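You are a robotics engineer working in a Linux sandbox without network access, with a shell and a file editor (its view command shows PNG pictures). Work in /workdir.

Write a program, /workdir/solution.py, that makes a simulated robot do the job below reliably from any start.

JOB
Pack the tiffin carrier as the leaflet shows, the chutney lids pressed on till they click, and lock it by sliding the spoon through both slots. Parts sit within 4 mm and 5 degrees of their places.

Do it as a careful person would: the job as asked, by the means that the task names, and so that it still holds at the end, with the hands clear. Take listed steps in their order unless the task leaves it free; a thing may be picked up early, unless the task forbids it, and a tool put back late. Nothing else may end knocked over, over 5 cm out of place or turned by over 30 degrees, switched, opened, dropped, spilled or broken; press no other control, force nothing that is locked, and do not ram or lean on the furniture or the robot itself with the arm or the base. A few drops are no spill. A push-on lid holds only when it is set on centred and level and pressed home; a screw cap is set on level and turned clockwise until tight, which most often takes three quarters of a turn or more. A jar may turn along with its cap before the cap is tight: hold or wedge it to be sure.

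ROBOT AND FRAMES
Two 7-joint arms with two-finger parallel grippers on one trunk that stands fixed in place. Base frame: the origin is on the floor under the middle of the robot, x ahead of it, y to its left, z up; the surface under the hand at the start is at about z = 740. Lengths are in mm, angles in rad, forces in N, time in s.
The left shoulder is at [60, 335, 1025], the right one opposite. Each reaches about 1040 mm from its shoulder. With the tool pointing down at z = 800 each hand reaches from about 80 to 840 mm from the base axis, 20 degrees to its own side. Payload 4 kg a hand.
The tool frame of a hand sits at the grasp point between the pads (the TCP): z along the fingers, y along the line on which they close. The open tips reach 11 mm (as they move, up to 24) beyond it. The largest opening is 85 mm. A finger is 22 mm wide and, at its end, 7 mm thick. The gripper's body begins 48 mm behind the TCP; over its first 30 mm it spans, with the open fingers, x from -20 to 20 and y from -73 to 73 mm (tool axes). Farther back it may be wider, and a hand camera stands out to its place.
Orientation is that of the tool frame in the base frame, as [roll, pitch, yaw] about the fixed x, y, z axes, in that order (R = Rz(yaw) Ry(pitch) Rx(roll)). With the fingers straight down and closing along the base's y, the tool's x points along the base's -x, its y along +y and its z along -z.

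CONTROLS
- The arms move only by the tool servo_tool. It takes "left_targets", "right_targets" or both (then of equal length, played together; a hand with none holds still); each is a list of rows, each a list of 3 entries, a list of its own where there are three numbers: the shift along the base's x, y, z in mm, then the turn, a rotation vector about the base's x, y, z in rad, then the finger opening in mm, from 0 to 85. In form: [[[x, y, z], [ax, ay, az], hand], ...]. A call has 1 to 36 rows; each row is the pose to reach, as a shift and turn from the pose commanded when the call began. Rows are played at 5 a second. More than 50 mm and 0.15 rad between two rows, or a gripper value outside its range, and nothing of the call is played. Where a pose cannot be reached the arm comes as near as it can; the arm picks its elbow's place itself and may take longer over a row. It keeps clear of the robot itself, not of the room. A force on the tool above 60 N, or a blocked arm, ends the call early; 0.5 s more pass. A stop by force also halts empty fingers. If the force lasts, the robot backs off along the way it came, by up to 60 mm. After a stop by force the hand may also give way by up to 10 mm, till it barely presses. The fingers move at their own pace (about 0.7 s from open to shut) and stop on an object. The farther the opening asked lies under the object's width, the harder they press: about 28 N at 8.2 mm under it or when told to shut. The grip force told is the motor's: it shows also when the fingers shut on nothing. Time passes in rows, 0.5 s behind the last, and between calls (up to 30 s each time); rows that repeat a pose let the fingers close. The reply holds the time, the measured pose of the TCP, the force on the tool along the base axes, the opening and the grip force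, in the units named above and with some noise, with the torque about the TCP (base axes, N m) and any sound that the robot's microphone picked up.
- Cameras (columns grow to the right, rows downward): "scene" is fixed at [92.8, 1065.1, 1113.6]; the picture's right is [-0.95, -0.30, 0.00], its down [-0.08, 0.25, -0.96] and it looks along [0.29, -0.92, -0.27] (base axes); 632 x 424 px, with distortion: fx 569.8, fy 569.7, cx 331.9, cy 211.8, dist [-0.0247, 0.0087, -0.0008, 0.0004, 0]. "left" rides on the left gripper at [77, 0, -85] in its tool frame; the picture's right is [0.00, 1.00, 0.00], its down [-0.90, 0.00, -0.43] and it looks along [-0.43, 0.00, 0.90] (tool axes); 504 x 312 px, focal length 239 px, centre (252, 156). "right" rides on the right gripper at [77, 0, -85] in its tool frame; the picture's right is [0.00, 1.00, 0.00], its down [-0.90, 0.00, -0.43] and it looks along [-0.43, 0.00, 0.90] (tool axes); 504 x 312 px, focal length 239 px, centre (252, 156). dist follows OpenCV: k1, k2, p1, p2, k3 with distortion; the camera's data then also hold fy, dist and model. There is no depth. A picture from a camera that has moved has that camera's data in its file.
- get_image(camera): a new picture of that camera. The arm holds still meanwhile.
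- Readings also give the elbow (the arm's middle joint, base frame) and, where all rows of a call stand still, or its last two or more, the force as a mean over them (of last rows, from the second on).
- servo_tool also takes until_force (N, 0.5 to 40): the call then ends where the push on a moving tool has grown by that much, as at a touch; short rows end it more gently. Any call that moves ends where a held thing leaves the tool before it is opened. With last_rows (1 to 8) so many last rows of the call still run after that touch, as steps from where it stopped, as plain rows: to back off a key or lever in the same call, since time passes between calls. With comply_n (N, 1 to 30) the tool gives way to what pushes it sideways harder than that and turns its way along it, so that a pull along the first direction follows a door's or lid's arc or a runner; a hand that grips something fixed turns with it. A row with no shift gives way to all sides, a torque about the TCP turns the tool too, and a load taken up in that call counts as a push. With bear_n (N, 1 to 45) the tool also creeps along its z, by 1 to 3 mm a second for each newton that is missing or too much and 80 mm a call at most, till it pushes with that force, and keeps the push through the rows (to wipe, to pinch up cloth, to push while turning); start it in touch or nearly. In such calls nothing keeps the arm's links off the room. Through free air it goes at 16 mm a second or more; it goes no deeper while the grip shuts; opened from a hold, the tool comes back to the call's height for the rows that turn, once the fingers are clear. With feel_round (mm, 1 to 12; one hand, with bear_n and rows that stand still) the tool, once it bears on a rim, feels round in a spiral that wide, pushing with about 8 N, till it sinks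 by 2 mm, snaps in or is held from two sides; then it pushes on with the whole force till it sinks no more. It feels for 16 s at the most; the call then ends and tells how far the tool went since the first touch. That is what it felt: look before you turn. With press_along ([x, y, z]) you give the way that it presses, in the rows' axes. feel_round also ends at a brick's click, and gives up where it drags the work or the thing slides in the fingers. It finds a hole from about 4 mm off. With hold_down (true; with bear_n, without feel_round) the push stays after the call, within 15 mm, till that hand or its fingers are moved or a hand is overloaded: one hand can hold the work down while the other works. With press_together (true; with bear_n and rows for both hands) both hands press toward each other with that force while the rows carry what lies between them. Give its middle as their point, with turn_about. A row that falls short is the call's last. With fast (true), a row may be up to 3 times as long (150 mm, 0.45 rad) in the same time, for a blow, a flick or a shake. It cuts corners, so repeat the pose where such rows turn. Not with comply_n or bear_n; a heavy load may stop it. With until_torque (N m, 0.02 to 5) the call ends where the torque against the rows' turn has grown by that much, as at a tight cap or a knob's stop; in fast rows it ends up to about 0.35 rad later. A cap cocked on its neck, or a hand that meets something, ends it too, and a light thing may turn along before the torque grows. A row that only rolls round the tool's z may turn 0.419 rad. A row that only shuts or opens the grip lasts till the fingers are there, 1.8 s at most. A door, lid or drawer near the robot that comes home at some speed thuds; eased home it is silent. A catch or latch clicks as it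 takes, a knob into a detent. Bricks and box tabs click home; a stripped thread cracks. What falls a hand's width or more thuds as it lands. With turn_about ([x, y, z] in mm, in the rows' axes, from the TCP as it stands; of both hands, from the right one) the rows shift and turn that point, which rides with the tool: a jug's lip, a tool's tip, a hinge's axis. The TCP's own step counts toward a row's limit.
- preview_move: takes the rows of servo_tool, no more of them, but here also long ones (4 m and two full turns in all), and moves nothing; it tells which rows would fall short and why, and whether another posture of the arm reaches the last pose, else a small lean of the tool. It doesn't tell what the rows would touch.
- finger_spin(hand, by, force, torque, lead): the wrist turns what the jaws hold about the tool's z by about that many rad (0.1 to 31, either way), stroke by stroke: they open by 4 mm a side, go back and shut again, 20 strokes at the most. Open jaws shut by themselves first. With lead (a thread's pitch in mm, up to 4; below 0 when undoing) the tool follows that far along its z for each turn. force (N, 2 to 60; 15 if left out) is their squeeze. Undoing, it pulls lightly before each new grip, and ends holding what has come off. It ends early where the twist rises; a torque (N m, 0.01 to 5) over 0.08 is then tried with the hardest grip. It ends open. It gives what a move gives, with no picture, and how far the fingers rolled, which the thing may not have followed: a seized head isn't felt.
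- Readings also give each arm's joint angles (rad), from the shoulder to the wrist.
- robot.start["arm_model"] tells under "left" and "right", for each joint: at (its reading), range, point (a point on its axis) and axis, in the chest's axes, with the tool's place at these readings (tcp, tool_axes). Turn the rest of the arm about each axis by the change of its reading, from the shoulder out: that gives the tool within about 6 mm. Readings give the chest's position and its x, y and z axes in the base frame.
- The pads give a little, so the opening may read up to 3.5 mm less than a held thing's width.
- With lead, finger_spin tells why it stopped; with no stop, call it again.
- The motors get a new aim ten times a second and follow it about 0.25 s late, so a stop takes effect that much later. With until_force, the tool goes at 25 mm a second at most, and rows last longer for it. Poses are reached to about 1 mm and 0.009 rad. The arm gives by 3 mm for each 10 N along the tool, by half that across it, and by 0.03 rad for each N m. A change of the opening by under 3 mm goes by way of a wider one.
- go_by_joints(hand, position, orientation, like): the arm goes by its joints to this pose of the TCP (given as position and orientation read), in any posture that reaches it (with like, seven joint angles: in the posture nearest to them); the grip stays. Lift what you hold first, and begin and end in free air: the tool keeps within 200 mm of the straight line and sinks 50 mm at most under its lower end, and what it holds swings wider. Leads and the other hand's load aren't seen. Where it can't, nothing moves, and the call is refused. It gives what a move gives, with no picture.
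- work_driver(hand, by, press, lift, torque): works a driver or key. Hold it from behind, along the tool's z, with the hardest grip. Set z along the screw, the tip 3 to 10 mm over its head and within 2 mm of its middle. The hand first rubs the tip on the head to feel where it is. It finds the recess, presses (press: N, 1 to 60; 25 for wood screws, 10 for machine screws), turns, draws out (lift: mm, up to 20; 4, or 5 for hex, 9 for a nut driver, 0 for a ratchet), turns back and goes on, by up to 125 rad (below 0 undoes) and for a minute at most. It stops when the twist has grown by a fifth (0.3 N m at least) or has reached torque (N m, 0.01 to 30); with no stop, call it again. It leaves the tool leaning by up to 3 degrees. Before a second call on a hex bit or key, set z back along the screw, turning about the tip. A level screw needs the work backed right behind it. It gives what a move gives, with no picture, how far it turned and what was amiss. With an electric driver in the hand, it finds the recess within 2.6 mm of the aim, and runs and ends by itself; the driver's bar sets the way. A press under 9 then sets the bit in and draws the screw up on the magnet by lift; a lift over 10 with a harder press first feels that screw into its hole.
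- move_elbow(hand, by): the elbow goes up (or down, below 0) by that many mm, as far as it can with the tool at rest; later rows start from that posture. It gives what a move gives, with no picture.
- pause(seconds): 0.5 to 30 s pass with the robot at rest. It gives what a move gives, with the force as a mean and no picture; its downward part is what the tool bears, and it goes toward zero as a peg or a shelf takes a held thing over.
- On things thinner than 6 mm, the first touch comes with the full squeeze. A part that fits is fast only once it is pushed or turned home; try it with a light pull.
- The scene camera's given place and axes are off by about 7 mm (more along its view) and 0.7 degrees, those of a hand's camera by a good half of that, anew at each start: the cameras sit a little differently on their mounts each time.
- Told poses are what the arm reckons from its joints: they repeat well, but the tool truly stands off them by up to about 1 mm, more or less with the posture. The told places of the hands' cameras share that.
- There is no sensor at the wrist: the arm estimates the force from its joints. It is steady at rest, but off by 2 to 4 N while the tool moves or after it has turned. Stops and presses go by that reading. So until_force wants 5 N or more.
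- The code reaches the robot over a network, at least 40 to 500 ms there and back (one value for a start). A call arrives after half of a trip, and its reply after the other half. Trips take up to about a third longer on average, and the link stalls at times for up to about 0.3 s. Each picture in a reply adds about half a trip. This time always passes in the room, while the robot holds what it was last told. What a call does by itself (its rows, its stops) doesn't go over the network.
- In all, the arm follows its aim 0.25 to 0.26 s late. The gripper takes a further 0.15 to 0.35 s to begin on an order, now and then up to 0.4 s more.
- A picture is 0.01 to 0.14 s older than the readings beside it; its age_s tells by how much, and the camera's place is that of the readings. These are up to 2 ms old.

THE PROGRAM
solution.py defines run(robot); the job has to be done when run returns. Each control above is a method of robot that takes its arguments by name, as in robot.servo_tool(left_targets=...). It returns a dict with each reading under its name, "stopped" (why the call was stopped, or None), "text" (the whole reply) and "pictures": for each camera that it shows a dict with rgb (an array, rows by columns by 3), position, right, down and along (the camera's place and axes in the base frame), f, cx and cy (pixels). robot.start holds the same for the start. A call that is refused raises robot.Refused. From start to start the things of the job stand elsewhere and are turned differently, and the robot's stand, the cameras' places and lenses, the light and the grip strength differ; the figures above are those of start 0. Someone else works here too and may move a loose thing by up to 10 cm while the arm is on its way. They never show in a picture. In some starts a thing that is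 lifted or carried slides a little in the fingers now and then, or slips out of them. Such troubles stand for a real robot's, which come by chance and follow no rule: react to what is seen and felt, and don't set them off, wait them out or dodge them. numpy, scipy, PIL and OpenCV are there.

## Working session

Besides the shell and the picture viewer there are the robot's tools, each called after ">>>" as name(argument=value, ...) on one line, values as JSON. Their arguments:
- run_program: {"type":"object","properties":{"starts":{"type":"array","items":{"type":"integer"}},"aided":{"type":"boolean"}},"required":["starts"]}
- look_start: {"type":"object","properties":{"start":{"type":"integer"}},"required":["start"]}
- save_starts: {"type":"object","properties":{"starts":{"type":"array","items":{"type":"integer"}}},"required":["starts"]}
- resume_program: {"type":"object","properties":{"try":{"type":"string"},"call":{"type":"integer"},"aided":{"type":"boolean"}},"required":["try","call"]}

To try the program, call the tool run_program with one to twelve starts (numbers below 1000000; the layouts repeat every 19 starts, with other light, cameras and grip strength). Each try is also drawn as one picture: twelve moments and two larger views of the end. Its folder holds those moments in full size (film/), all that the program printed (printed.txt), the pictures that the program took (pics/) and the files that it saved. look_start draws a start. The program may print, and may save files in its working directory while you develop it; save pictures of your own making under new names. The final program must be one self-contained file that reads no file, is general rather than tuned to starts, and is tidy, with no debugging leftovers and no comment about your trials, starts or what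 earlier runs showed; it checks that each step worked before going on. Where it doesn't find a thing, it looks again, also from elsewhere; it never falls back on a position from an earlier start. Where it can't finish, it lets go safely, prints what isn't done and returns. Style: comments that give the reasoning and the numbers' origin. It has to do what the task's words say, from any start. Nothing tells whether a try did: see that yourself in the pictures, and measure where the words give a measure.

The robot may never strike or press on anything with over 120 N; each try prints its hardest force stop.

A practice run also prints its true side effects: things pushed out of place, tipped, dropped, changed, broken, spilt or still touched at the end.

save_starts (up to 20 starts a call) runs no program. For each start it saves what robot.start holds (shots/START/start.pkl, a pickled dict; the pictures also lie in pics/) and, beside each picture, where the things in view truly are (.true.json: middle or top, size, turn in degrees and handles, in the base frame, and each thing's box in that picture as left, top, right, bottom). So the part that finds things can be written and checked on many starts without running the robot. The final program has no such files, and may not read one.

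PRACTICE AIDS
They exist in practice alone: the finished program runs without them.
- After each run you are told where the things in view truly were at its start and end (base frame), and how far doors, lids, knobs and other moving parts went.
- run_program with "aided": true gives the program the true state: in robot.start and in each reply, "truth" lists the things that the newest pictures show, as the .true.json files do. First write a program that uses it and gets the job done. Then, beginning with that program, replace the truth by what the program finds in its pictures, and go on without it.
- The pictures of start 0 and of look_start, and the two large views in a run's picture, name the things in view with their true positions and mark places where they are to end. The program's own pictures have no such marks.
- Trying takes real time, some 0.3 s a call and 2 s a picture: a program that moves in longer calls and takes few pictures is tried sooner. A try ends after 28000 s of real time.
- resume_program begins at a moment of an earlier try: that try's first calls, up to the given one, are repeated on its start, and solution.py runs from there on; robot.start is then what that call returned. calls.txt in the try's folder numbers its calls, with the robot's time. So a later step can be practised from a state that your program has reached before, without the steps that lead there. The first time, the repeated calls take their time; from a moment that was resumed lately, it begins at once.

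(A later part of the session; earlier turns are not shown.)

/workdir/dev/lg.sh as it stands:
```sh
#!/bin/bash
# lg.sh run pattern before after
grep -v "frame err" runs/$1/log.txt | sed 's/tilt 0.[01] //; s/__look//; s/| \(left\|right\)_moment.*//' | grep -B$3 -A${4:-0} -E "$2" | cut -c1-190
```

```bash
cd /workdir && cat src/k_threader.py src/l_job.py
```

```text
# ---------------------------------------------------------------- threading the spoon

TIP_HOME = -92.5  # where the leaflet shows the spoon's tip, along the frame's x
# Where the tip halts on its way: before and behind each slot and the edge of the lid's knob, and between.
STATIONS = (98, 79, 66, 44, 22, 10, -15, -40, -64, -77)


def spoon_at(tip):
    """The spoon's pose in the frame, on the slots' axis with its tip at this x."""
    return Pose((tip - SPOON_TIP, 0, SLOT_Z))


class Threader:
    """The slots leave the spoon's bar 2.3 mm to each side, and a miss tips the carrier before
    it is felt. So the holding hand's camera sets the spoon straight from above, and the other
    hand's camera sets its height from the side and sees whether the carrier stays put."""

    def __init__(self, hands):
        self.hands, self.bench, self.arm = hands, hands.bench, hands.arm
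        self.watcher = next(arm for arm in hands.arms if arm is not hands.arm)
        self.frame = self.bench.frame.pose
        self.carrier = closed_carrier_model(self.frame.inv @ self.bench.cover.pose)
        self.backdrop = None  # the watcher's view without the spoon
        self.aim = Pose()  # a correction to the slots' axis, found by trying
        self.pushed = 0.0  # how far the carrier's top has moved along its x

    def hand_at(self, tip):
        return self.frame @ self.aim @ spoon_at(tip + self.pushed) @ self.arm.held.inv

    def post_watch(self):
        swept = np.concatenate([self.hand_at(tip) @ hand_points(40.0) for tip in STATIONS])
        point = self.frame @ (20, 0, SLOT_Z)
        eyes = [(abs(abs(bearing) - 105) / 8 + rise / 12 + way / 15,
                 point + way * level(self.frame.yaw + bearing * DEG) + rise * Z)
                for bearing in (*range(-145, -70, 10), *range(75, 150, 10))
                for way in (210, 240) for rise in (45, 80, 115)]
        hand = self.hands.viewpoint([self.watcher], point, eyes, swept)[1]
        self.watcher.set_grip(85)
        self.watcher.unwind(hand + 90 * Z)
        self.watcher.follow([self.watcher.pose, hand], 100)
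        self.watcher.settle()
        view = self.backdrop = self.watcher.look()
        guess = search_edges([view], self.carrier, self.frame, 8, 1.0)[0]
        seen = fit_edges([view], self.carrier, guess, [3, 3, 3, 0.002, 0.002, 0.002])
        view.camera = self.frame @ seen.inv @ view.camera  # as the holding arm reckons

    def dismiss_watch(self):
        if apart(self.watcher.pose.p, self.watcher.home.p) > 10:
            self.watcher.follow([self.watcher.pose, self.watcher.pose + 90 * Z], 100)
            self.watcher.unwind(self.watcher.home)

    def carrier_shift(self, view):
        """How far along its x the carrier's edges lie from where they do in the backdrop."""
        backdrop, shifts = self.backdrop, np.arange(-25, 8, 0.25)
        points = self.carrier(self.frame.inv @ backdrop.camera.p)[:, 0]
        was = sample(backdrop.edge_map(0.7), backdrop.project(self.frame @ points))
        now = sample(view.edge_map(0.7), backdrop.project(self.frame @ (points + shifts[:, None, None] * X)))
        return shifts[np.linalg.norm(now - was, axis=2).sum(1).argmin()]

    def gauge_spoon(self, view):
        """Measure the height and the droop of the bar: it is the band that differs from the backdrop."""
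        arm, backdrop = self.arm, self.backdrop
        spoon = arm.pose @ arm.held
        eye = spoon.inv @ backdrop.camera.p
        half = BAR_HALF_HEIGHT + BAR_HALF_WIDTH * eye[2] / abs(eye[1])
        change = np.linalg.norm(cv2.GaussianBlur(view.rgb - backdrop.rgb, (0, 0), 0.6), axis=2)
        xs, zs = np.arange(SPOON_TIP + 8, 55), np.arange(-60, 30, 0.25)
        strip = sample(change, backdrop.project(spoon @ (xs[:, None, None] * X + zs[:, None] * Z)))
        strip /= cv2.dilate(strip, np.ones((1, 17))) + 12  # faint and strong contrast count alike
        inside, around = (cv2.blur(strip, (2 * round(4 * reach) + 1, 1)) for reach in (half, half + 1.5))
        rises, slopes = np.meshgrid(np.arange(-12, 8, 0.25), np.arange(-0.08, 0.25, 0.002))
        cells = (rises[..., None] + slopes[..., None] * (xs - xs[-1]) - zs[0]) * 4
        scores = sample(inside - around, np.stack(np.broadcast_arrays(cells, xs - xs[0]), -1)).mean(2)
        best = scores.argmax()
        if scores.max() < 0.04:
            raise Trouble("the spoon can't be made out from the side")
        pivot = Pose.flat((xs[-1], 0, rises.flat[best]), 0, -np.arctan(slopes.flat[best]))
        arm.held = arm.held @ pivot @ Pose(-xs[-1] * X)

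    def watch(self):
        view = self.watcher.look()
        self.arm.settle()
        self.gauge_spoon(view)
        return self.carrier_shift(view)

    def advance(self, back, tip):
        """Bring the tip from one station to the next. If it pushes the carrier, draw it back and
        try it a little to the side; once through the first slot, by turning it about that."""
        arm, aim = self.arm, self.aim
        slot = Pose((UPRIGHT_IN, 0, SLOT_Z))
        for y, z in ((0, 0), (0, -1.5), (0, 1.5), (2.5, 0), (-2.5, 0), (0, -3), (0, 3)):
            swing = slot @ Pose(R=turn(np.array([0, z, -y]) / (2 * UPRIGHT_IN))) @ slot.inv
            self.aim = aim @ (Pose((0, y, z)) if back > UPRIGHT_OUT else swing)
            arm.feel_to(self.hand_at(back))
            left = arm.feel_to(self.hand_at(tip))
            if self.watch() > self.pushed - 2 and left < 2:
                return
            arm.feel_to(self.hand_at(back + 3))
            self.pushed = self.watch()
        raise Trouble("the spoon's tip does not find the slot")

    def thread(self):
        arm = self.arm
        arm.move(self.hand_at(STATIONS[0]))
        try:
            self.watch()
            self.hands.check_load()
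            for back, tip in zip(STATIONS, STATIONS[1:]):
                self.advance(back, tip)
            # On as far as the pads allow, 3 mm short of the upright.
            pads = arm.held.inv @ hand_points(arm.opening)
            arm.feel_to(self.hand_at(UPRIGHT_OUT + 3 + SPOON_TIP - pads[pads[:, 2] < 25, 0].min()))
        except Trouble:
            if arm.load:
                arm.feel_to(self.hand_at(STATIONS[0]))
            raise
        self.bench.note_packed(arm.unload())
        arm.set_grip(BOWL_WIDTH + 12)
        arm.move(arm.pose + self.frame.R @ (30 * X) + HOVER * Z, 60)


# ---------------------------------------------------------------- the job

TRUE_ENOUGH = 2.2  # of the 4 mm allowed; the rest is left for the error of seeing and for settling


class Berth:
    """A place in a tin: the like parts that may go there, the poses that they may have there
    (in the tin's axes), and the one that is there now."""

    def __init__(self, parts, places):
        self.parts, self.places = parts, places
        self.part = None
        self.nudges = 0


class Packer:
    def __init__(self, robot):
        self.troubles = (Trouble, robot.Refused)
        self.bench = Bench()
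        self.hands = Hands(robot, self.bench)

    def look_at_stack(self):
        view = self.hands.look_down(self.bench.frame.pose @ (UPRIGHT_TOP * Z), 140)
        self.bench.note_stack([view])
        return view

    def ways_in(self, part, grips, places):
        """For each arm, the ways to put a part at one of these places on the stack's top."""
        top = self.bench.top
        finger_floor = top.pose.p[2] + top.finger_floor
        return {arm: ways_to_put(arm, part, grips, [top.pose @ place for place in places],
                                 self.bench.obstacles(part), finger_floor) for arm in self.hands.arms}

    def fetch(self, parts, places):
        """Take the handiest of like parts so that it can be put at one of these places.
        Returns it, and where to let go of it in the axes of the stack's top."""
        hands, bench = self.hands, self.bench
        seen = [part for part in parts if part in bench.loose and part.pose]
        if not seen:
            raise Trouble(f"no {parts[0].name} is to be seen")
        puts = self.ways_in(seen[0], seen[0].grips, places)
        part = min(seen, key=lambda part: best_transfer(part, part.pose, puts, bench.obstacles(part)).cost)
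        for _ in range(3):
            hands.inspect(part)
            plan, direct = plan_move(bench, part, puts)
            hands.take(part, plan)
            if direct:
                return part, bench.top.pose.inv @ plan.goal
            hands.set_down(plan.goal)
            part.pose = bench.resting(part, part.pose)
        raise Trouble(f"no grip on the {part.name} serves")

    def stack(self, part):
        """Set a tin or the lid into the frame, its lugs astride the uprights."""
        def hand_at(height, aside=0.0):
            return bench.frame.pose @ Pose((0, aside, height)) @ arm.held.inv

        hands, bench = self.hands, self.bench
        if part in bench.packed:
            return
        rise = FRAME_FLOOR if bench.top is bench.frame else STACK_PITCH
        seat = bench.top.pose.p[2] + rise - TABLE
        self.fetch([part], [Pose(rise * Z)])
        arm = hands.arm
        hands.look_past_load(hand_at(UPRIGHT_TOP + 30))
        # A tin's foot could catch on an upright's top or slot. So it comes down beside them and
        # goes in sideways, its foot below the slots and its lugs still above the tops.
        aside = 0 if part is bench.cover else min((-40, 40), key=lambda aside: (
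            not arm.reaches(hand_at(UPRIGHT_TOP, aside)), -clearance(hand_at(178, aside), 10, bench.fixed, 60)))
        arm.move(hand_at(UPRIGHT_TOP + 30, aside))
        hands.check_load()
        arm.move(hand_at(178 if aside else UPRIGHT_TOP + 6, aside), 60)
        arm.settle()
        if aside:
            hands.check_load()
            if arm.feel_to(hand_at(178)) > 3:
                raise Trouble(f"the {part.name} does not go in between the uprights")
        try:
            hands.lower(lambda: hand_at(seat - 4), 9, [bench.frame.pose.R @ shift for shift in shifts_round(2.0)])
            hands.check_load()
            there = arm.pose @ arm.held
            if abs(there.p[2] - TABLE - seat) > 4.5 or there.tilt > 4 * DEG:
                raise Trouble(f"the {part.name} is not down on its seat")
        except Slipped as trouble:  # the uprights guide it to its seat
            print(trouble)
        arm.load = None
        bench.note_packed(part)
        bench.top, part.pose = part, bench.frame.pose @ Pose(seat * Z)
        hands.let_go(12)

    def lower_in(self, parts, places):
        """Bring one of like parts down to one of these places in the uppermost tin, and return it."""
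        def hand_there():
            hand = bench.top.pose @ place.at_height(places[0].p[2]) @ arm.held.inv
            return bench.over_dividers(hand, arm.opening)

        hands, bench = self.hands, self.bench
        part, place = self.fetch(parts, places)
        arm = hands.arm
        hands.travel(hand_there() + HOVER * Z, descend=False)
        bench.note_stack([hands.check_load()])
        arm.move(hand_there().at_height(arm.pose.p[2]))
        arm.move(hand_there() + HOVER * Z, 70)
        bench.note_stack([hands.check_load()], 4)
        arm.move(hand_there() + (HOVER - 5) * Z)
        hands.lower(hand_there, 4, shifts_round(2.5))
        return part

    def take_stock(self, berths):
        """See which berths of the uppermost tin are filled, and how."""
        bench = self.bench
        view = self.look_at_stack().through(bench.top.pose @ ring(TIN_BORE, TIN_HEIGHT)[:, 0])
        for berth in berths:
            # A part that is missing on the table may have slipped into its berth.
            part = berth.part or next((part for part in berth.parts if not part.pose), None)
            if not part:
                continue
            place = bench.top.pose @ berth.places[0]
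            guess, sweep = (Pose.flat(place.p, part.pose.yaw), 0.3) if berth.part else (place, np.pi)
            pose, score = part.sight([view], guess, 14, sweep)
            if score > 0.25 and part.colouring(view, pose) > 0.15:
                if not berth.part:
                    bench.note_packed(part)
                berth.part, part.pose = part, pose
            elif berth.part:
                bench.note_lost(part)
                berth.part = None
                raise Trouble(f"a {part.name} is not in its place")

    def true_up(self, berth):
        """Nudge a part that sits off its place, three times at most. Returns whether it did."""
        hands, bench, part = self.hands, self.bench, berth.part
        place = min((bench.top.pose @ place for place in berth.places),
                    key=lambda place: abs(wrap(place.yaw - part.pose.yaw)))
        miss = place.inv @ part.pose
        askew = part in bench.eggs and abs(miss.yaw) > 4 * DEG
        if berth.nudges == 3 or apart(miss.p, 0) < TRUE_ENOUGH and not askew:
            return False
        if part in bench.pakodas:
            plan = plan_shove(hands.arms, part, place, bench.obstacles(part))
        else:
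            plan = best_transfer(part, part.pose, self.ways_in(part, part.nudges, berth.places), bench.obstacles(part))
        berth.nudges += 1
        if plan.cost < np.inf:
            hands.nudge(part, plan)
        return plan.cost < np.inf

    def fill(self, berths):
        """Fill the uppermost tin, going by what is seen in it."""
        while True:
            self.take_stock(berths)
            if any(self.true_up(berth) for berth in berths if berth.part):
                continue
            berth = next((berth for berth in berths if not berth.part), None)
            if not berth:
                return
            berth.part, berth.nudges = self.lower_in(berth.parts, berth.places), 0
            self.bench.note_packed(berth.part)
            self.hands.let_go(7)

    def press_till_click(self):
        """Press, harder step by step, till a snap is heard; then ease off."""
        arm = self.hands.arm
        for force in (10, 18, 26):
            arm.servo([arm.pose] * 10, bear_n=force)
            clicked = "snap" in arm.sounds or "click" in arm.sounds
            if clicked:
                break
        arm.servo([arm.pose] * 10, bear_n=3)
        return clicked

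    def close_pot(self, colour):
        """Set a pot's lid on and press it home; if it doesn't click, try it a little to the side."""
        hands, bench = self.hands, self.bench
        cap, pot = bench.caps[colour], bench.pots[colour]
        if cap in bench.packed:
            return
        for arm in hands.arms:
            arm.sounds = ""
        self.lower_in([cap], [Pose(bench.top.pose.inv @ pot.pose.p + CAP_SEAT * Z)])
        arm = hands.arm
        first, shifts = arm.pose, shifts_round(2.0)
        while not self.press_till_click():
            if not shifts:
                raise Trouble(f"the {cap.name} did not click")
            there = first + shifts.pop()
            arm.follow([arm.pose, arm.pose + 10 * Z, there + 10 * Z], 30)
            arm.feel_to(there)
        bench.note_packed(cap)
        hands.let_go(7)

    def lock(self):
        """One hand slides the spoon through the slots while the other watches from the side."""
        hands, bench = self.hands, self.bench
        self.look_at_stack()
        if bench.spoon in bench.packed:
            return
        self.fetch([bench.spoon], [spoon_at(STATIONS[0]) + (TABLE - bench.top.pose.p[2]) * Z])
        arm = hands.arm
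        hands.look_past_load(bench.frame.pose @ spoon_at(-UPRIGHT_OUT) @ arm.held.inv + 70 * Z)
        hands.travel(bench.frame.pose @ spoon_at(STATIONS[0]) @ arm.held.inv + 60 * Z)
        threader = Threader(hands)
        try:
            threader.post_watch()
            threader.thread()
        finally:
            threader.dismiss_watch()

    def push_home(self):
        """Take the spoon by its bowl and slide it the rest of the way."""
        hands, bench = self.hands, self.bench
        spoon, frame = bench.spoon, bench.frame
        for _ in range(4):
            view = hands.look_down(frame.pose @ (20, 0, UPRIGHT_TOP), 200)
            bench.note_stack([view])
            guess = frame.pose @ Pose(frame.pose.inv @ spoon.pose.p * X + (SLOT_Z - 2.25) * Z)
            spoon.pose, score = spoon.sight([view], guess, 20, 0.0)
            if score < spoon.least_score:
                raise Trouble("the spoon is not to be seen in the slots")
            tip = (frame.pose.inv @ spoon.pose @ (SPOON_TIP * X))[0]
            if abs(TIP_HOME - tip) < 1.5:
                return
            choices = [(arm, frame.pose @ spoon_at(tip) @ pinch(BOWL_X * X, BOWL_WIDTH, 12, yaw).hand)
                       for arm in hands.arms for yaw in (0, np.pi)]
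            arm, hand = min(choices, key=lambda choice: (not choice[0].reaches(choice[1]), choice[0] is not hands.arm))
            hands.use(arm)
            hands.travel(hand + HOVER * Z)
            arm.set_grip(BOWL_WIDTH + 14)
            arm.feel_to(hand)
            arm.close_on(BOWL_WIDTH, 14)
            arm.feel_to(arm.pose + frame.pose.R @ ((TIP_HOME - tip) * X))
            spoon.pose = frame.pose @ spoon_at(TIP_HOME)
            hands.let_go(14)
        raise Trouble("the spoon does not go home")

    def attempt(self, step, *arguments):
        """Do a step. After trouble, look at the whole table anew and go on from what is there;
        give up when it comes six times with no part packed in between."""
        failures = Counter()
        while True:
            try:
                if failures:
                    self.hands.get_clear()
                if failures or not self.bench.frame.pose:
                    self.hands.survey((0, 25, -25)[sum(failures.values()) % 3])
                return step(*arguments)
            except self.troubles as trouble:
                print(trouble)
                failures[len(self.bench.packed)] += 1
                if max(failures.values()) == 6:
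                    raise

    def steps(self):
        """The leaflet's steps as (words, method, arguments), with its places in the tins' axes."""
        bench = self.bench
        sectors = [[Pose.flat(43 * level(angle) + TIN_FLOOR * Z, angle + flip) for flip in (0, np.pi)]
                   for angle in np.array([30, 150, 210, 330, 90, 270]) * DEG]
        nests = [[Pose.flat((x, 0, TIN_FLOOR - bench.eggs[0].bottom), np.pi / 2)] for x in (-25, 25)]
        rings = {"green": [Pose((-32, 0, TIN_FLOOR))], "red": [Pose((32, 0, TIN_FLOOR))]}
        return [("red tin in the frame", self.stack, bench.tins["red"]),
                ("pakodas in it", self.fill, [Berth(bench.pakodas, places) for places in sectors]),
                ("yellow tin on it", self.stack, bench.tins["yellow"]),
                ("eggs in it", self.fill, [Berth(bench.eggs, places) for places in nests]),
                ("green tin on it", self.stack, bench.tins["green"]),
                ("chutney pots in it", self.fill, [Berth([bench.pots[colour]], rings[colour]) for colour in rings]),
                ("lid on the green pot", self.close_pot, "green"),
                ("lid on the red pot", self.close_pot, "red"),
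                ("tiffin lid on top", self.stack, bench.cover),
                ("spoon through the slots", self.lock),
                ("spoon pushed home", self.push_home)]

    def pack(self):
        steps = self.steps()
        try:
            while steps:
                self.attempt(*steps[0][1:])
                del steps[0]
        except self.troubles:
            print("Not done:", ", ".join(step[0] for step in steps))
        try:
            self.hands.retire()
        except self.troubles as trouble:
            print("The hands may not be clear:", trouble)


def run(robot):
    Packer(robot).pack()
```

```bash
cd /workdir && cat src/i_bench.py; sed -n 1,110p src/h_parts.py
```

```text
# ---------------------------------------------------------------- what stands where

WHITE_TRAY, RED_TRAY = (138, 148), (154, 174)  # half sizes
TO_THE_RIGHT = -np.pi / 2
CELL = 5.0  # of the height map


class Bench:
    """The things on the table, as last seen."""

    def __init__(self):
        self.frame, self.cover, self.spoon = make_frame(), make_cover(), make_spoon()
        self.tins = {colour: make_tin(colour) for colour in DIVIDERS}
        self.pakodas = [copy.copy(pakoda) for pakoda in [make_pakoda()] * 6]
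        self.eggs = [copy.copy(egg) for egg in [make_egg()] * 2]
        self.pots = {colour: make_pot(colour) for colour in ("green", "red")}
        self.caps = {colour: make_cap(colour) for colour in self.pots}
        self.loose = [*self.tins.values(), self.cover, self.spoon, *self.pakodas, *self.eggs,
                      *self.pots.values(), *self.caps.values()]
        self.packed = [self.frame]
        self.top = self.frame  # the uppermost steel part in the frame
        self.trays = {}
        self.fixed = np.zeros((0, 3))

    def obstacles(self, without):
        """Points on all things but one. The spoon's grips are made to fit beside its rests."""
        points = [part.pose @ part.surface for part in self.loose + self.packed if part.pose and part is not without]
        if self.trays and without is not self.spoon:
            points.append(self.trays[WHITE_TRAY] @ spoon_rests()[:, 0])
        return np.concatenate([self.fixed] + points)

    def floor(self, p):
        on_tray = any((abs(pose.inv @ p)[:2] < size).all() for size, pose in self.trays.items())
        return TRAY if on_tray else TABLE

    def resting(self, part, pose):
        return Pose.flat([*pose.p[:2], self.floor(pose.p) - part.bottom], pose.yaw)

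    def over_dividers(self, hand, opening):
        """A hand pose, raised so far that the fingers clear the dividers of the uppermost tin."""
        return hand + max(0, self.top.pose.p[2] + self.top.finger_floor - lowest(hand, opening)) * Z

    def heights(self, load=None, berth=0, more=None):
        """A function that tells how high things stand within 20 mm of given points.
        The frame counts as a pillar of radius `berth`."""
        def cells(points):
            return tuple(np.clip((points[:, :2] + [200, 900]) / CELL, 0, [259, 379]).astype(int).T)

        points = self.obstacles(load) if more is None else np.concatenate([self.obstacles(load), more])
        if berth and self.frame.pose:
            pillar = lathe(*[(radius, UPRIGHT_TOP) for radius in range(10, berth, 20)])
            points = np.concatenate([points, self.frame.pose @ pillar])
        grid = np.full((260, 380), TRAY + TIN_HEIGHT)  # as high as a tin, should one have been moved
        np.maximum.at(grid, cells(points), points[:, 2])
        grid = cv2.dilate(grid, np.ones((9, 9)))
        return lambda points: grid[cells(points)]

    def note_trays(self, views):
        for size in (WHITE_TRAY, RED_TRAY):
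            rim = tray_rim(*size)
            edges = np.concatenate([rim, egg_cradles()]) if size == WHITE_TRAY else rim
            surface = np.concatenate([edges, tray_rim(*np.add(size, 2)), tray_rim(*np.add(size, -2))])[:, 0]
            tray = Part("tray", surface, 1, model=lambda eye: edges[::5])
            guesses = [Pose.flat(p + TABLE * Z, yaw) for yaw in angles(4, 4)
                       for p in find_anywhere(views, Pose.flat(TABLE * Z, yaw) @ rim, 1)]
            self.trays[size] = max((tray.sight(views, guess, 6, 2 * DEG) for guess in guesses), key=score_of)[0]
            self.fixed = np.concatenate([self.fixed, self.trays[size] @ tray.surface])

    def note_leaflet(self, views, sheet):
        """The sheet is 460 wide, and stands where the views agree on what its plane shows."""
        pitch = 4
        flats = [flatten(view, sheet, pitch) for view in views]
        agreement = sum((a * b * m * n)[:60].sum(0) for (a, m), (b, n) in itertools.combinations(flats, 2))
        agreement = np.minimum(agreement / np.percentile(agreement, 70), 1)
        first = np.convolve(agreement, np.ones(460 // pitch), "valid").argmax()
        cells = np.dstack(np.meshgrid(np.arange(first - 6, first + 460 // pitch + 6, 2), np.arange(0, 78, 2)))
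        self.fixed = np.concatenate([self.fixed, sheet_points(sheet, cells, pitch).reshape(-1, 3)])

    def note_all(self, views):
        self.note_steel(views)
        self.note_coloured(views)
        if self.spoon in self.loose:
            self.note_spoon(views)

    def note_steel(self, views):
        """Find the frame with what is packed in it, and the tins and lid that are still loose."""
        def sightings(part, z):
            radius, height = rims.get(part, (RIM_RADIUS, RIM_Z))
            places = find_anywhere(views, ring(radius, z + height), 6)
            return [part.sight(views, Pose(p + z * Z), 4, np.pi) for p in places]

        def with_marks(part, model, found):
            """The rims look alike, so what sets a part apart counts once more."""
            return [(pose, score and score + search_edges(part.shown_in(views, pose), model, pose, 2, 1)[1])
                    for pose, score in found]

        rims = {self.frame: (FRAME_RADIUS, FRAME_FLOOR), self.cover: (TIN_RADIUS, COVER_TOP)}
        rise = self.top.pose.p[2] - TABLE if self.top.pose else 0
        stacks = with_marks(self.top, lambda eye: self.bare_uprights(eye) - rise * Z, sightings(self.top, TABLE + rise))
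        pose, score = max(stacks, key=score_of)
        if score < 2 * self.top.least_score:
            raise Trouble("the frame is not to be seen")
        self.shift_stack(pose)
        marks = {tin: fittings_model(colour) for colour, tin in self.tins.items()}
        marks[self.cover] = lambda eye: ring(KNOB_RADIUS, KNOB_TOP)
        found = {part: [(pose, score * (apart(pose.p, self.frame.pose.p) > 120))
                        for pose, score in with_marks(part, model, sightings(part, TRAY))]
                 for part, model in marks.items() if part in self.loose}
        choices = [choice for choice in itertools.product(*found.values())
                   if all(apart(a.p, b.p) > 100 for (a, _), (b, _) in itertools.combinations(choice, 2))]
        for part, (pose, _) in zip(found, max(choices, key=lambda choice: sum(map(score_of, choice)), default=())):
            part.pose = facing(self.resting(part, pose), TO_THE_RIGHT)

    def bare_uprights(self, eye):
        covered = 12 if self.top is self.frame else self.top.pose.p[2] - TABLE + self.top.top
        return upright_edges(eye, min(covered, 172))

    def note_spoon(self, views):
        """The spoon lies on its rests, unless it shows clearly better somewhere else."""
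        def from_bowl(eye):
            return spoon_model(eye + BOWL_X * X) - BOWL_X * X

        spoon = self.spoon
        on_rests = self.trays[WHITE_TRAY] @ Pose.flat((113, 0, REST_TOP + BAR_HALF_HEIGHT), TO_THE_RIGHT)
        pose, score = spoon.sight(views, on_rests, 4, 2 * DEG)
        found = [(pose, score + 0.1)]
        for yaw in angles(180, 20)[1:]:
            bowl = Pose.flat((TRAY + BOWL_DEPTH) * Z, yaw)
            for p in find_anywhere(views, bowl @ bowl_rim(), 3):
                shown = spoon.shown_in(views, bowl @ Pose(-BOWL_X * X) + p)
                if shown:
                    guess = search_edges(shown, from_bowl, bowl + p, 2, 2, angles(14, 1))[0] @ Pose(-BOWL_X * X)
                    found.append(spoon.sight(views, self.resting(spoon, guess), 2, 0.0))
        spoon.pose = max(found, key=score_of)[0]

    def sightings(self, part, views, z):
        """Everything in the views that could be this coloured part standing at about this height."""
        found = []
        middle = z + (part.top - part.bottom) / 2
        for p in find_patches(views, part.tint, middle, 0.45 * part.radius, 1.3 * part.radius):
            pose, score = part.sight(views, Pose([*p[:2], z - part.bottom]), 8, np.pi, rise=2)
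            inside = pose @ ring(0.55 * part.radius, 0.75 * part.top)[:, 0]
            seen = np.concatenate([sample(view.chroma, view.project(inside))[view.sees(inside)] for view in views])
            if score > 0.4 and len(seen):
                seen = seen[np.argsort(np.linalg.norm(seen, axis=1))[len(seen) // 2:]].mean(0)
                if min([*TINTS.values(), (0.08, 0.04)], key=lambda tint: apart(seen, tint)) == part.tint:
                    found.append((pose, score))
        return found

    def note_coloured(self, views):
        """Give each loose coloured part the best sighting that no other part explains better."""
        parts = [part for part in self.loose if part.tint]
        found = [(score, name, pose) for name, part in {part.name: part for part in parts}.items()
                 for pose, score in self.sightings(part, views, TABLE + 2)
                 if apart(pose.p, self.frame.pose.p) > TIN_RADIUS + 10]
        for part in parts:
            part.pose = None
        for score, name, pose in sorted(found, key=lambda entry: -entry[0]):
            waiting = [part for part in parts if part.name == name and not part.pose]
            if waiting and all(apart(part.pose.p, pose.p) > 22 for part in parts if part.pose):
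                waiting[0].pose = self.resting(waiting[0], pose)

    def note_packed(self, part):
        self.loose.remove(part)
        self.packed.append(part)

    def note_lost(self, part):
        self.packed.remove(part)
        self.loose.append(part)
        part.pose = None

    def shift_stack(self, pose):
        """The uppermost steel part was seen at this pose; all that is packed went with it."""
        pose = Pose.flat([*pose.p[:2], self.top.pose.p[2] if self.top.pose else TABLE], pose.yaw)
        if self.top.pose:
            pose = facing(pose, self.top.pose.yaw)
            shift = pose @ self.top.pose.inv
            for part in self.packed:
                part.pose = shift @ part.pose
        else:  # the frame's x, the leaflet's right, is where the spoon goes in
            pose = facing(pose, heading(RIGHT_SHOULDER - pose.p))
        self.top.pose = pose

    def note_stack(self, views, span=8):
        """Bring the frame and its contents up to date from close views."""
        pose, score = self.top.sight(views, self.top.pose, span, span / 100, rise=1)
        if score < self.top.least_score:
            raise Trouble("the frame is not where it was")
        self.shift_stack(pose)
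        if self.top is not self.frame:
            slack = [0.5, 0.5, 0.01, 1e-4, 1e-4, 0.007]
            self.frame.pose = fit_edges(views, self.bare_uprights, self.frame.pose, slack)


def facing(pose, yaw):
    """Of a pose and its twin half a turn away, the one that is nearer to this yaw."""
    return pose @ Pose.flat((0, 0, 0), np.pi * (abs(wrap(pose.yaw - yaw)) > np.pi / 2))


# ---------------------------------------------------------------- the parts and how to hold them

ROUND = np.inf
FINGER_FLOOR = DIVIDER_TOP + 1  # how deep the fingers may go in a tin with dividers
SHOVE_PLAY = 3.5  # the gap between a pad and a pakoda before it is pushed
Grip = namedtuple("Grip", "cost hand width")  # `hand` is the tool's pose in the part's axes


def corner_drop(pitch, aside):
    """How far a leaning pad's lowest corner lies below a point on its lower edge."""
    return abs(np.sin(pitch)) * (11 - np.sign(pitch) * aside)


def pinch(point, width, bite, yaw, pitch=0.0, roll=0.0, cost=0.0, aside=None):
    """A grip on a point with the pads' lowest corner `bite` below it. The point lies `aside`
    of the pads' middle; if they lean, then toward that corner."""
    if aside is None:
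        aside = np.clip(15 * pitch, -6, 6)
    depth = (bite - corner_drop(pitch, aside)) / np.cos(pitch)
    hand = hand_pose(point, yaw, pitch, roll) @ Pose([-aside, 0, depth - tip_reach(width)])
    return Grip(cost + (pitch / (18 * DEG)) ** 2 + (roll / (7 * DEG)) ** 2, hand, width)


def angles(limit, step):
    return np.arange(-limit, limit + 1, step) * DEG


def tin_grips():
    """By the wall, a quarter turn from the lugs, so that the hand clears the uprights."""
    wall = (TIN_RADIUS + TIN_BORE) / 2
    return [pinch((0, y, TIN_HEIGHT - 12), TIN_RADIUS - TIN_BORE, 16, yaw, pitch, cost=10 * abs(pitch), aside=0)
            for y in (-wall, wall) for yaw in (0, np.pi) for pitch in angles(20, 10)]


def dome_pinch(edge, yaw, pitch, aside, cost, play=0.0):
    """A grip on a pakoda with the pads' lower edges, which pass its middle `edge` above its foot."""
    across, along = np.hypot(15 * np.cos(yaw), 17 * np.sin(yaw)), np.hypot(17 * np.cos(yaw), 15 * np.sin(yaw))
    half = across * np.sqrt(1 - edge ** 2 / (24 ** 2 + (along * np.tan(pitch)) ** 2))
    return pinch(edge * Z, 2 * (half + play), corner_drop(pitch, aside), yaw, pitch, cost=cost, aside=aside)


def pakoda_grips():
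    """As high as will hold, since the dividers stop the fingers and it drops the rest of the way;
    above 11 mm the dome is squeezed out. Inside the tin's wall the fingers only fit across its
    short side, or nearly; the other grips are for setting it aside."""
    skews = [(skew, 7.5, (-4, 0, 4)) for skew in angles(15, 5)]
    skews += [(skew * DEG, 15, [0]) for skew in (-75, -60, -45, -30, 30, 45, 60, 75, 90)]
    return [dome_pinch(edge, side + skew, pitch, aside,
                       min(3, (skew / (8 * DEG)) ** 2) + (aside / 5) ** 2)
            for side in (0, np.pi) for edge in (7.5, 5.5) for skew, step, asides in skews
            for pitch in angles(45, step) for aside in asides if aside * pitch >= 0]


def pakoda_shoves():
    """Only its crown stands above the dividers, and that is too round to pinch. So a pad pushes
    it, along y: the fingers stand astride of it, or shut behind it."""
    crown = FINGER_FLOOR - TIN_FLOOR
    astride = [dome_pinch(crown + corner_drop(pitch, aside), yaw, pitch, aside, (aside / 5) ** 2, SHOVE_PLAY)
               for yaw in (0, np.pi) for pitch in angles(22.5, 7.5) for aside in (-4, 0, 4)]
    behind = [pinch((0, -13 - SHOVE_PLAY, crown + corner_drop(pitch, aside)), 0, corner_drop(pitch, aside),
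                    yaw, pitch, roll, 2, aside)
              for yaw, aside in ((np.pi / 2, -11), (-np.pi / 2, 11)) for pitch in angles(8, 4) for roll in angles(8, 4)]
    return astride + behind


def egg_grips(bite):
    """End to end, or nearly: beside an egg the tin has no room for a finger."""
    return [pinch((0, 0, 0), 2 * np.hypot(20.5 * np.sin(skew), 27 * np.cos(skew)), bite, side + skew, pitch, roll,
                  (skew / (20 * DEG)) ** 2)
            for side in (-np.pi / 2, np.pi / 2) for skew in angles(80, 10) for pitch in angles(24, 8)
            for roll in angles(10, 5) if abs(skew) < 45 * DEG or not roll]


def spoon_grips():
    """Close to the bowl, so that the tip gets through both slots before the fingers meet the
    upright. There a rest leaves room only for a corner of the pads. The shallow grip is for
    a spoon that lies flat."""
    ways = [(67.5, 8, 30, 0), (67.5, 7, 25, 5), (67.5, 6, 20, 10), (67.5, 4.8, 15, 20), (54, 3, 0, 40)]
    return [pinch(x * X, 2 * BAR_HALF_WIDTH, bite, yaw, side * lean * DEG,
                  aside=side * 11 * np.sign(lean), cost=cost + 4 * yaw)
            for x, bite, lean, cost in ways for yaw, side in ((0, -1), (np.pi, 1))]


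def round_grips(radius, z, bite, most_pitch):
    return [pinch(z * Z, 2 * radius, bite, 0, pitch, cost=8 * abs(pitch)) for pitch in angles(most_pitch, 8)]


class Part:
    """One loose thing: its looks, its shape, the ways to hold it and where it was last seen.

    `turns` is the number of yaws in which it looks the same.
    `squeeze` is the force to hold it with; `nudges` are the ways to shift it within a tin.
    """

    def __init__(self, name, surface, turns, grips=(), model=None, tint=None, squeeze=30.0, nudges=()):
        self.name, self.surface, self.turns, self.squeeze = name, surface, turns, squeeze
        self.model, self.tint = model or silhouette(surface), TINTS.get(tint)
        self.grips, self.nudges = (sorted(ways, key=lambda grip: grip.cost) for ways in (grips, nudges or grips))
        self.spins = [Pose.flat((0, 0, 0), yaw) for yaw in (angles(180, 15)[1:] if turns == ROUND else [0])]
        self.radius = apart(surface, 0).max()
        self.bottom, self.top = surface[:, 2].min(), surface[:, 2].max()
        self.least_score = 0.4 if tint else 0.15
        self.finger_floor = 0.0  # of a tin: how deep the fingers may go in it
        self.failed_grips = []
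        self.pose = None

    def shown_in(self, views, pose):
        """Those of the views that would show most of it at this pose, prepared for its tint."""
        views = [view for view in views if view.sees(pose @ self.surface[::7]).mean() > 0.3]
        return [view.tinted(self.tint) for view in views] if self.tint else views
```

```bash
cd /workdir && dev/lg.sh 013_start47 "outside" 14 10 | head -60; grep "outside" runs/013_start47/log.txt | head -2; ls runs/013_start47 | head -20
```

```text
289s c142 look v030_l_look_at [406.  178.5 980. ] [-90 -25   0] w 85.1 q3 -0.2
289s c142   sight yellow tin 0.54 [405.5 210.9 797.4] yaw -95.6 moved [-0.   0.5 -0.6] [ 0.   0.  -0.3] err [ 0.5 -1.1 -0.6] yaw 0.4 ttilt 0 dip 0.0
289s c142 REL yellow tin [405.0, 212.0, 826.0] -96.0 0
300s c145 ELBOW [ 1.5  0.5 -0.   1.7  0.6  0.9 -1.6]
304s c149 look v031_l_look_at [ 195.4 -164.7  899.5] [165 -26   0] w 85.1 q3 -0.0
304s c149   sight egg 0.83 [ 226.2 -176.8  761.1] yaw 9.7 moved [-1.1 -3.4  0. ] [  -0.   -0. -178.] err [-0.8 -2.8  0.1] yaw 0.7 ttilt 9 dip -0.0
314s c151 ELBOW [ 0.1  0.5 -1.   2.   0.1  0.5  2.9]
318s c155 look v032_l_look_at [227.2 -71.9 902.1] [-48  12 -25] w 85.1 q3 -1.0
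318s c155   sight egg 0.83 [ 226.2 -176.8  761.1] yaw 8.6 tilt 2.0 moved [0. 0. 0.] [-0.   0.  -1.1] err [-0.8 -2.8  0.1] yaw -0.4 ttilt 9 dip 2.0
318s c155   sight egg 0.80 [ 226.2 -177.   761.1] yaw 6.2 tilt 20.0 moved [-0.  -0.3  0.1] [ 0.  -0.  -3.3] err [-0.8 -3.   0.1] yaw -2.8 ttilt 9 dip 20.0
318s c155   sight egg 0.79 [ 225.6 -176.7  761.1] yaw -170.5 tilt 2.0 moved [-0.6  0.1  0. ] [-0.  -0.  -0.3] err [-1.4 -2.7  0.1] yaw -179.5 ttilt 9 dip 2.0
318s c155   sight egg 0.78 [ 224.8 -176.6  761.3] yaw -172.0 tilt 20.0 moved [-1.4  0.1  0.2] [-0.  -0.  -1.6] err [-2.2 -2.6  0.3] yaw 179.0 ttilt 9 dip 20.0
318s c155 INSPECTED egg err [-0.8 -2.8  0.1] yaw -0.4 ttilt 9 dip 2.0
318s c155 PLAN egg left direct 12.8 [120   8  -5] goal [408.  235.8 828.3] 3.3s real 571
327s c158 STOP stopped in row 2 (left hand): the arm was blocked (upper arm on something outside); the commanded pose is now the measured one
327s c158 PRINT the left hand did not get there: stopped in row 2 (left hand): the arm was blocked (upper arm on something outside); the commanded pose is now the measured one
336s c164 PRINT the left hand did not get there: it fell short
344s c170 PRINT the left hand did not get there: it fell short
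350s c175 PRINT the left hand did not get there: it fell short
356s c180 PRINT the left hand did not get there: it fell short
362s c185 PRINT the left hand did not get there: it fell short
362s c185 PRINT Not done: eggs in it, green tin on it, chutney pots in it, lid on the green pot, lid on the red pot, tiffin lid on top, spoon through the slots, spoon pushed home
369s c190 PRINT The hands may not be clear: the left hand did not get there: it fell short
327s c158 STOP stopped in row 2 (left hand): the arm was blocked (upper arm on something outside); the commanded pose is now the measured one
327s c158 PRINT the left hand did not get there: stopped in row 2 (left hand): the arm was blocked (upper arm on something outside); the commanded pose is now the measured one
calls.txt
film
film.png
log.txt
pics
printed.txt
solution.py
v000_r_get_ready__look.pkl
v001_r_get_ready__look.pkl
v002_r_get_ready__look.pkl
v003_r_get_ready__look.pkl
v004_r_overview__look.pkl
v005_r_overview__look.pkl
v006_r_overview__look.pkl
v007_l_get_ready__look.pkl
v008_l_get_ready__look.pkl
v009_l_get_ready__look.pkl
v010_l_get_ready__look.pkl
v011_l_overview__look.pkl
v012_l_overview__look.pkl
```

View /workdir/runs/013_start47/film.png

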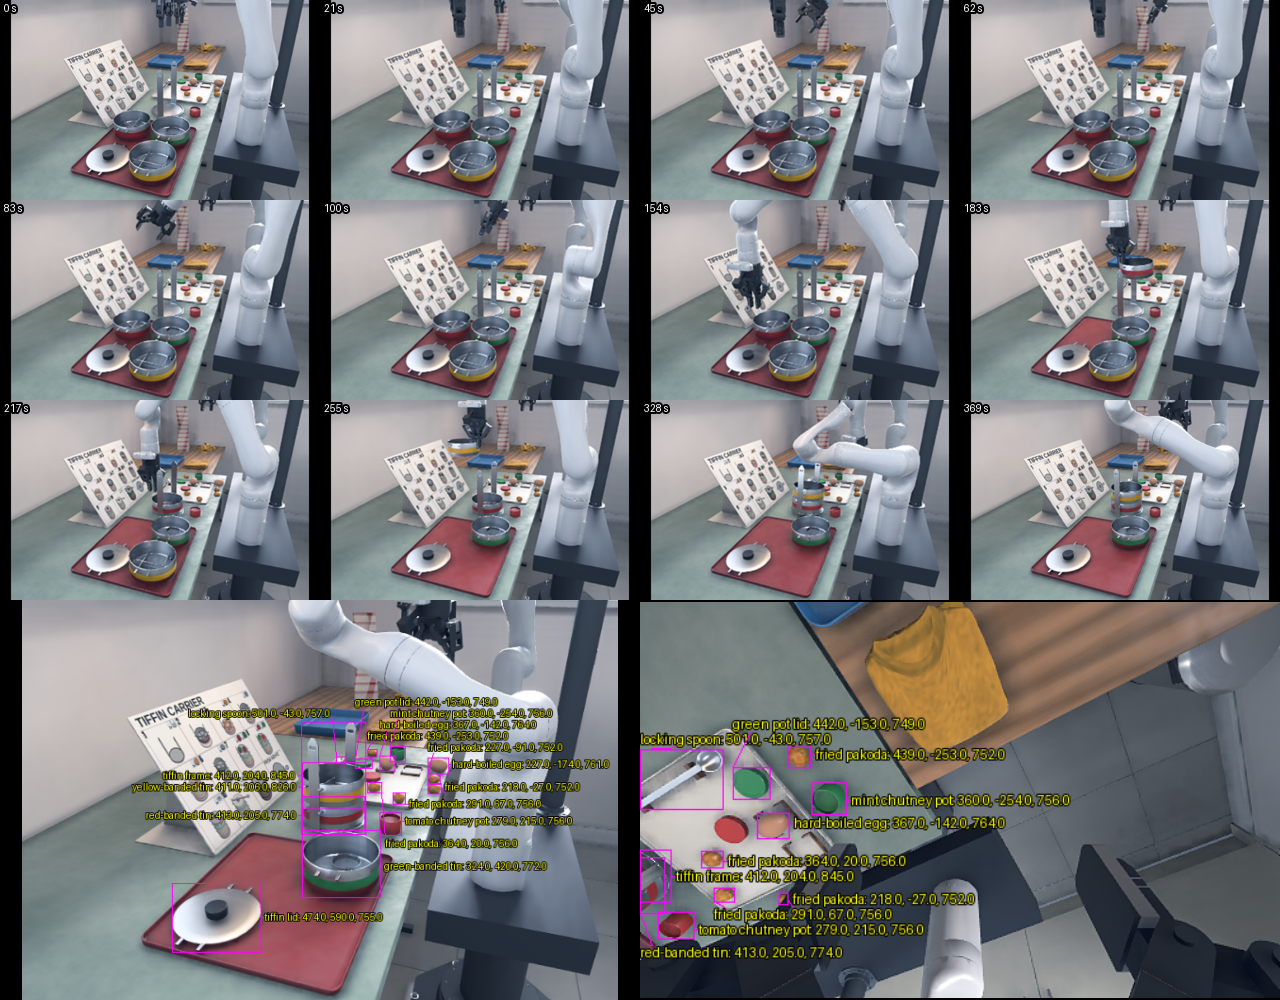

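```bash
cd /workdir && sed -n 146,166p runs/013_start47/calls.txt | cut -c1-260; ls runs/013_start47/film
```

```text
146 301.3 s servo_tool
147 302.2 s servo_tool
148 303.5 s pause
149 303.7 s get_image
150 311.2 s servo_tool
151 313.9 s move_elbow
152 315.4 s servo_tool
153 316.3 s servo_tool
154 317.5 s pause
155 317.8 s get_image
156 324.9 s servo_tool
157 326.2 s pause
158 327.3 s servo_tool
159 328.5 s pause
160 330.8 s servo_tool
161 332.2 s servo_tool
162 333.3 s servo_tool
163 334.5 s pause
164 335.9 s servo_tool
165 337.1 s pause
166 339.3 s servo_tool
00_0s.png
01_21s.png
02_45s.png
03_62s.png
04_83s.png
05_100s.png
06_154s.png
07_183s.png
08_217s.png
09_255s.png
10_328s.png
11_369s.png
```

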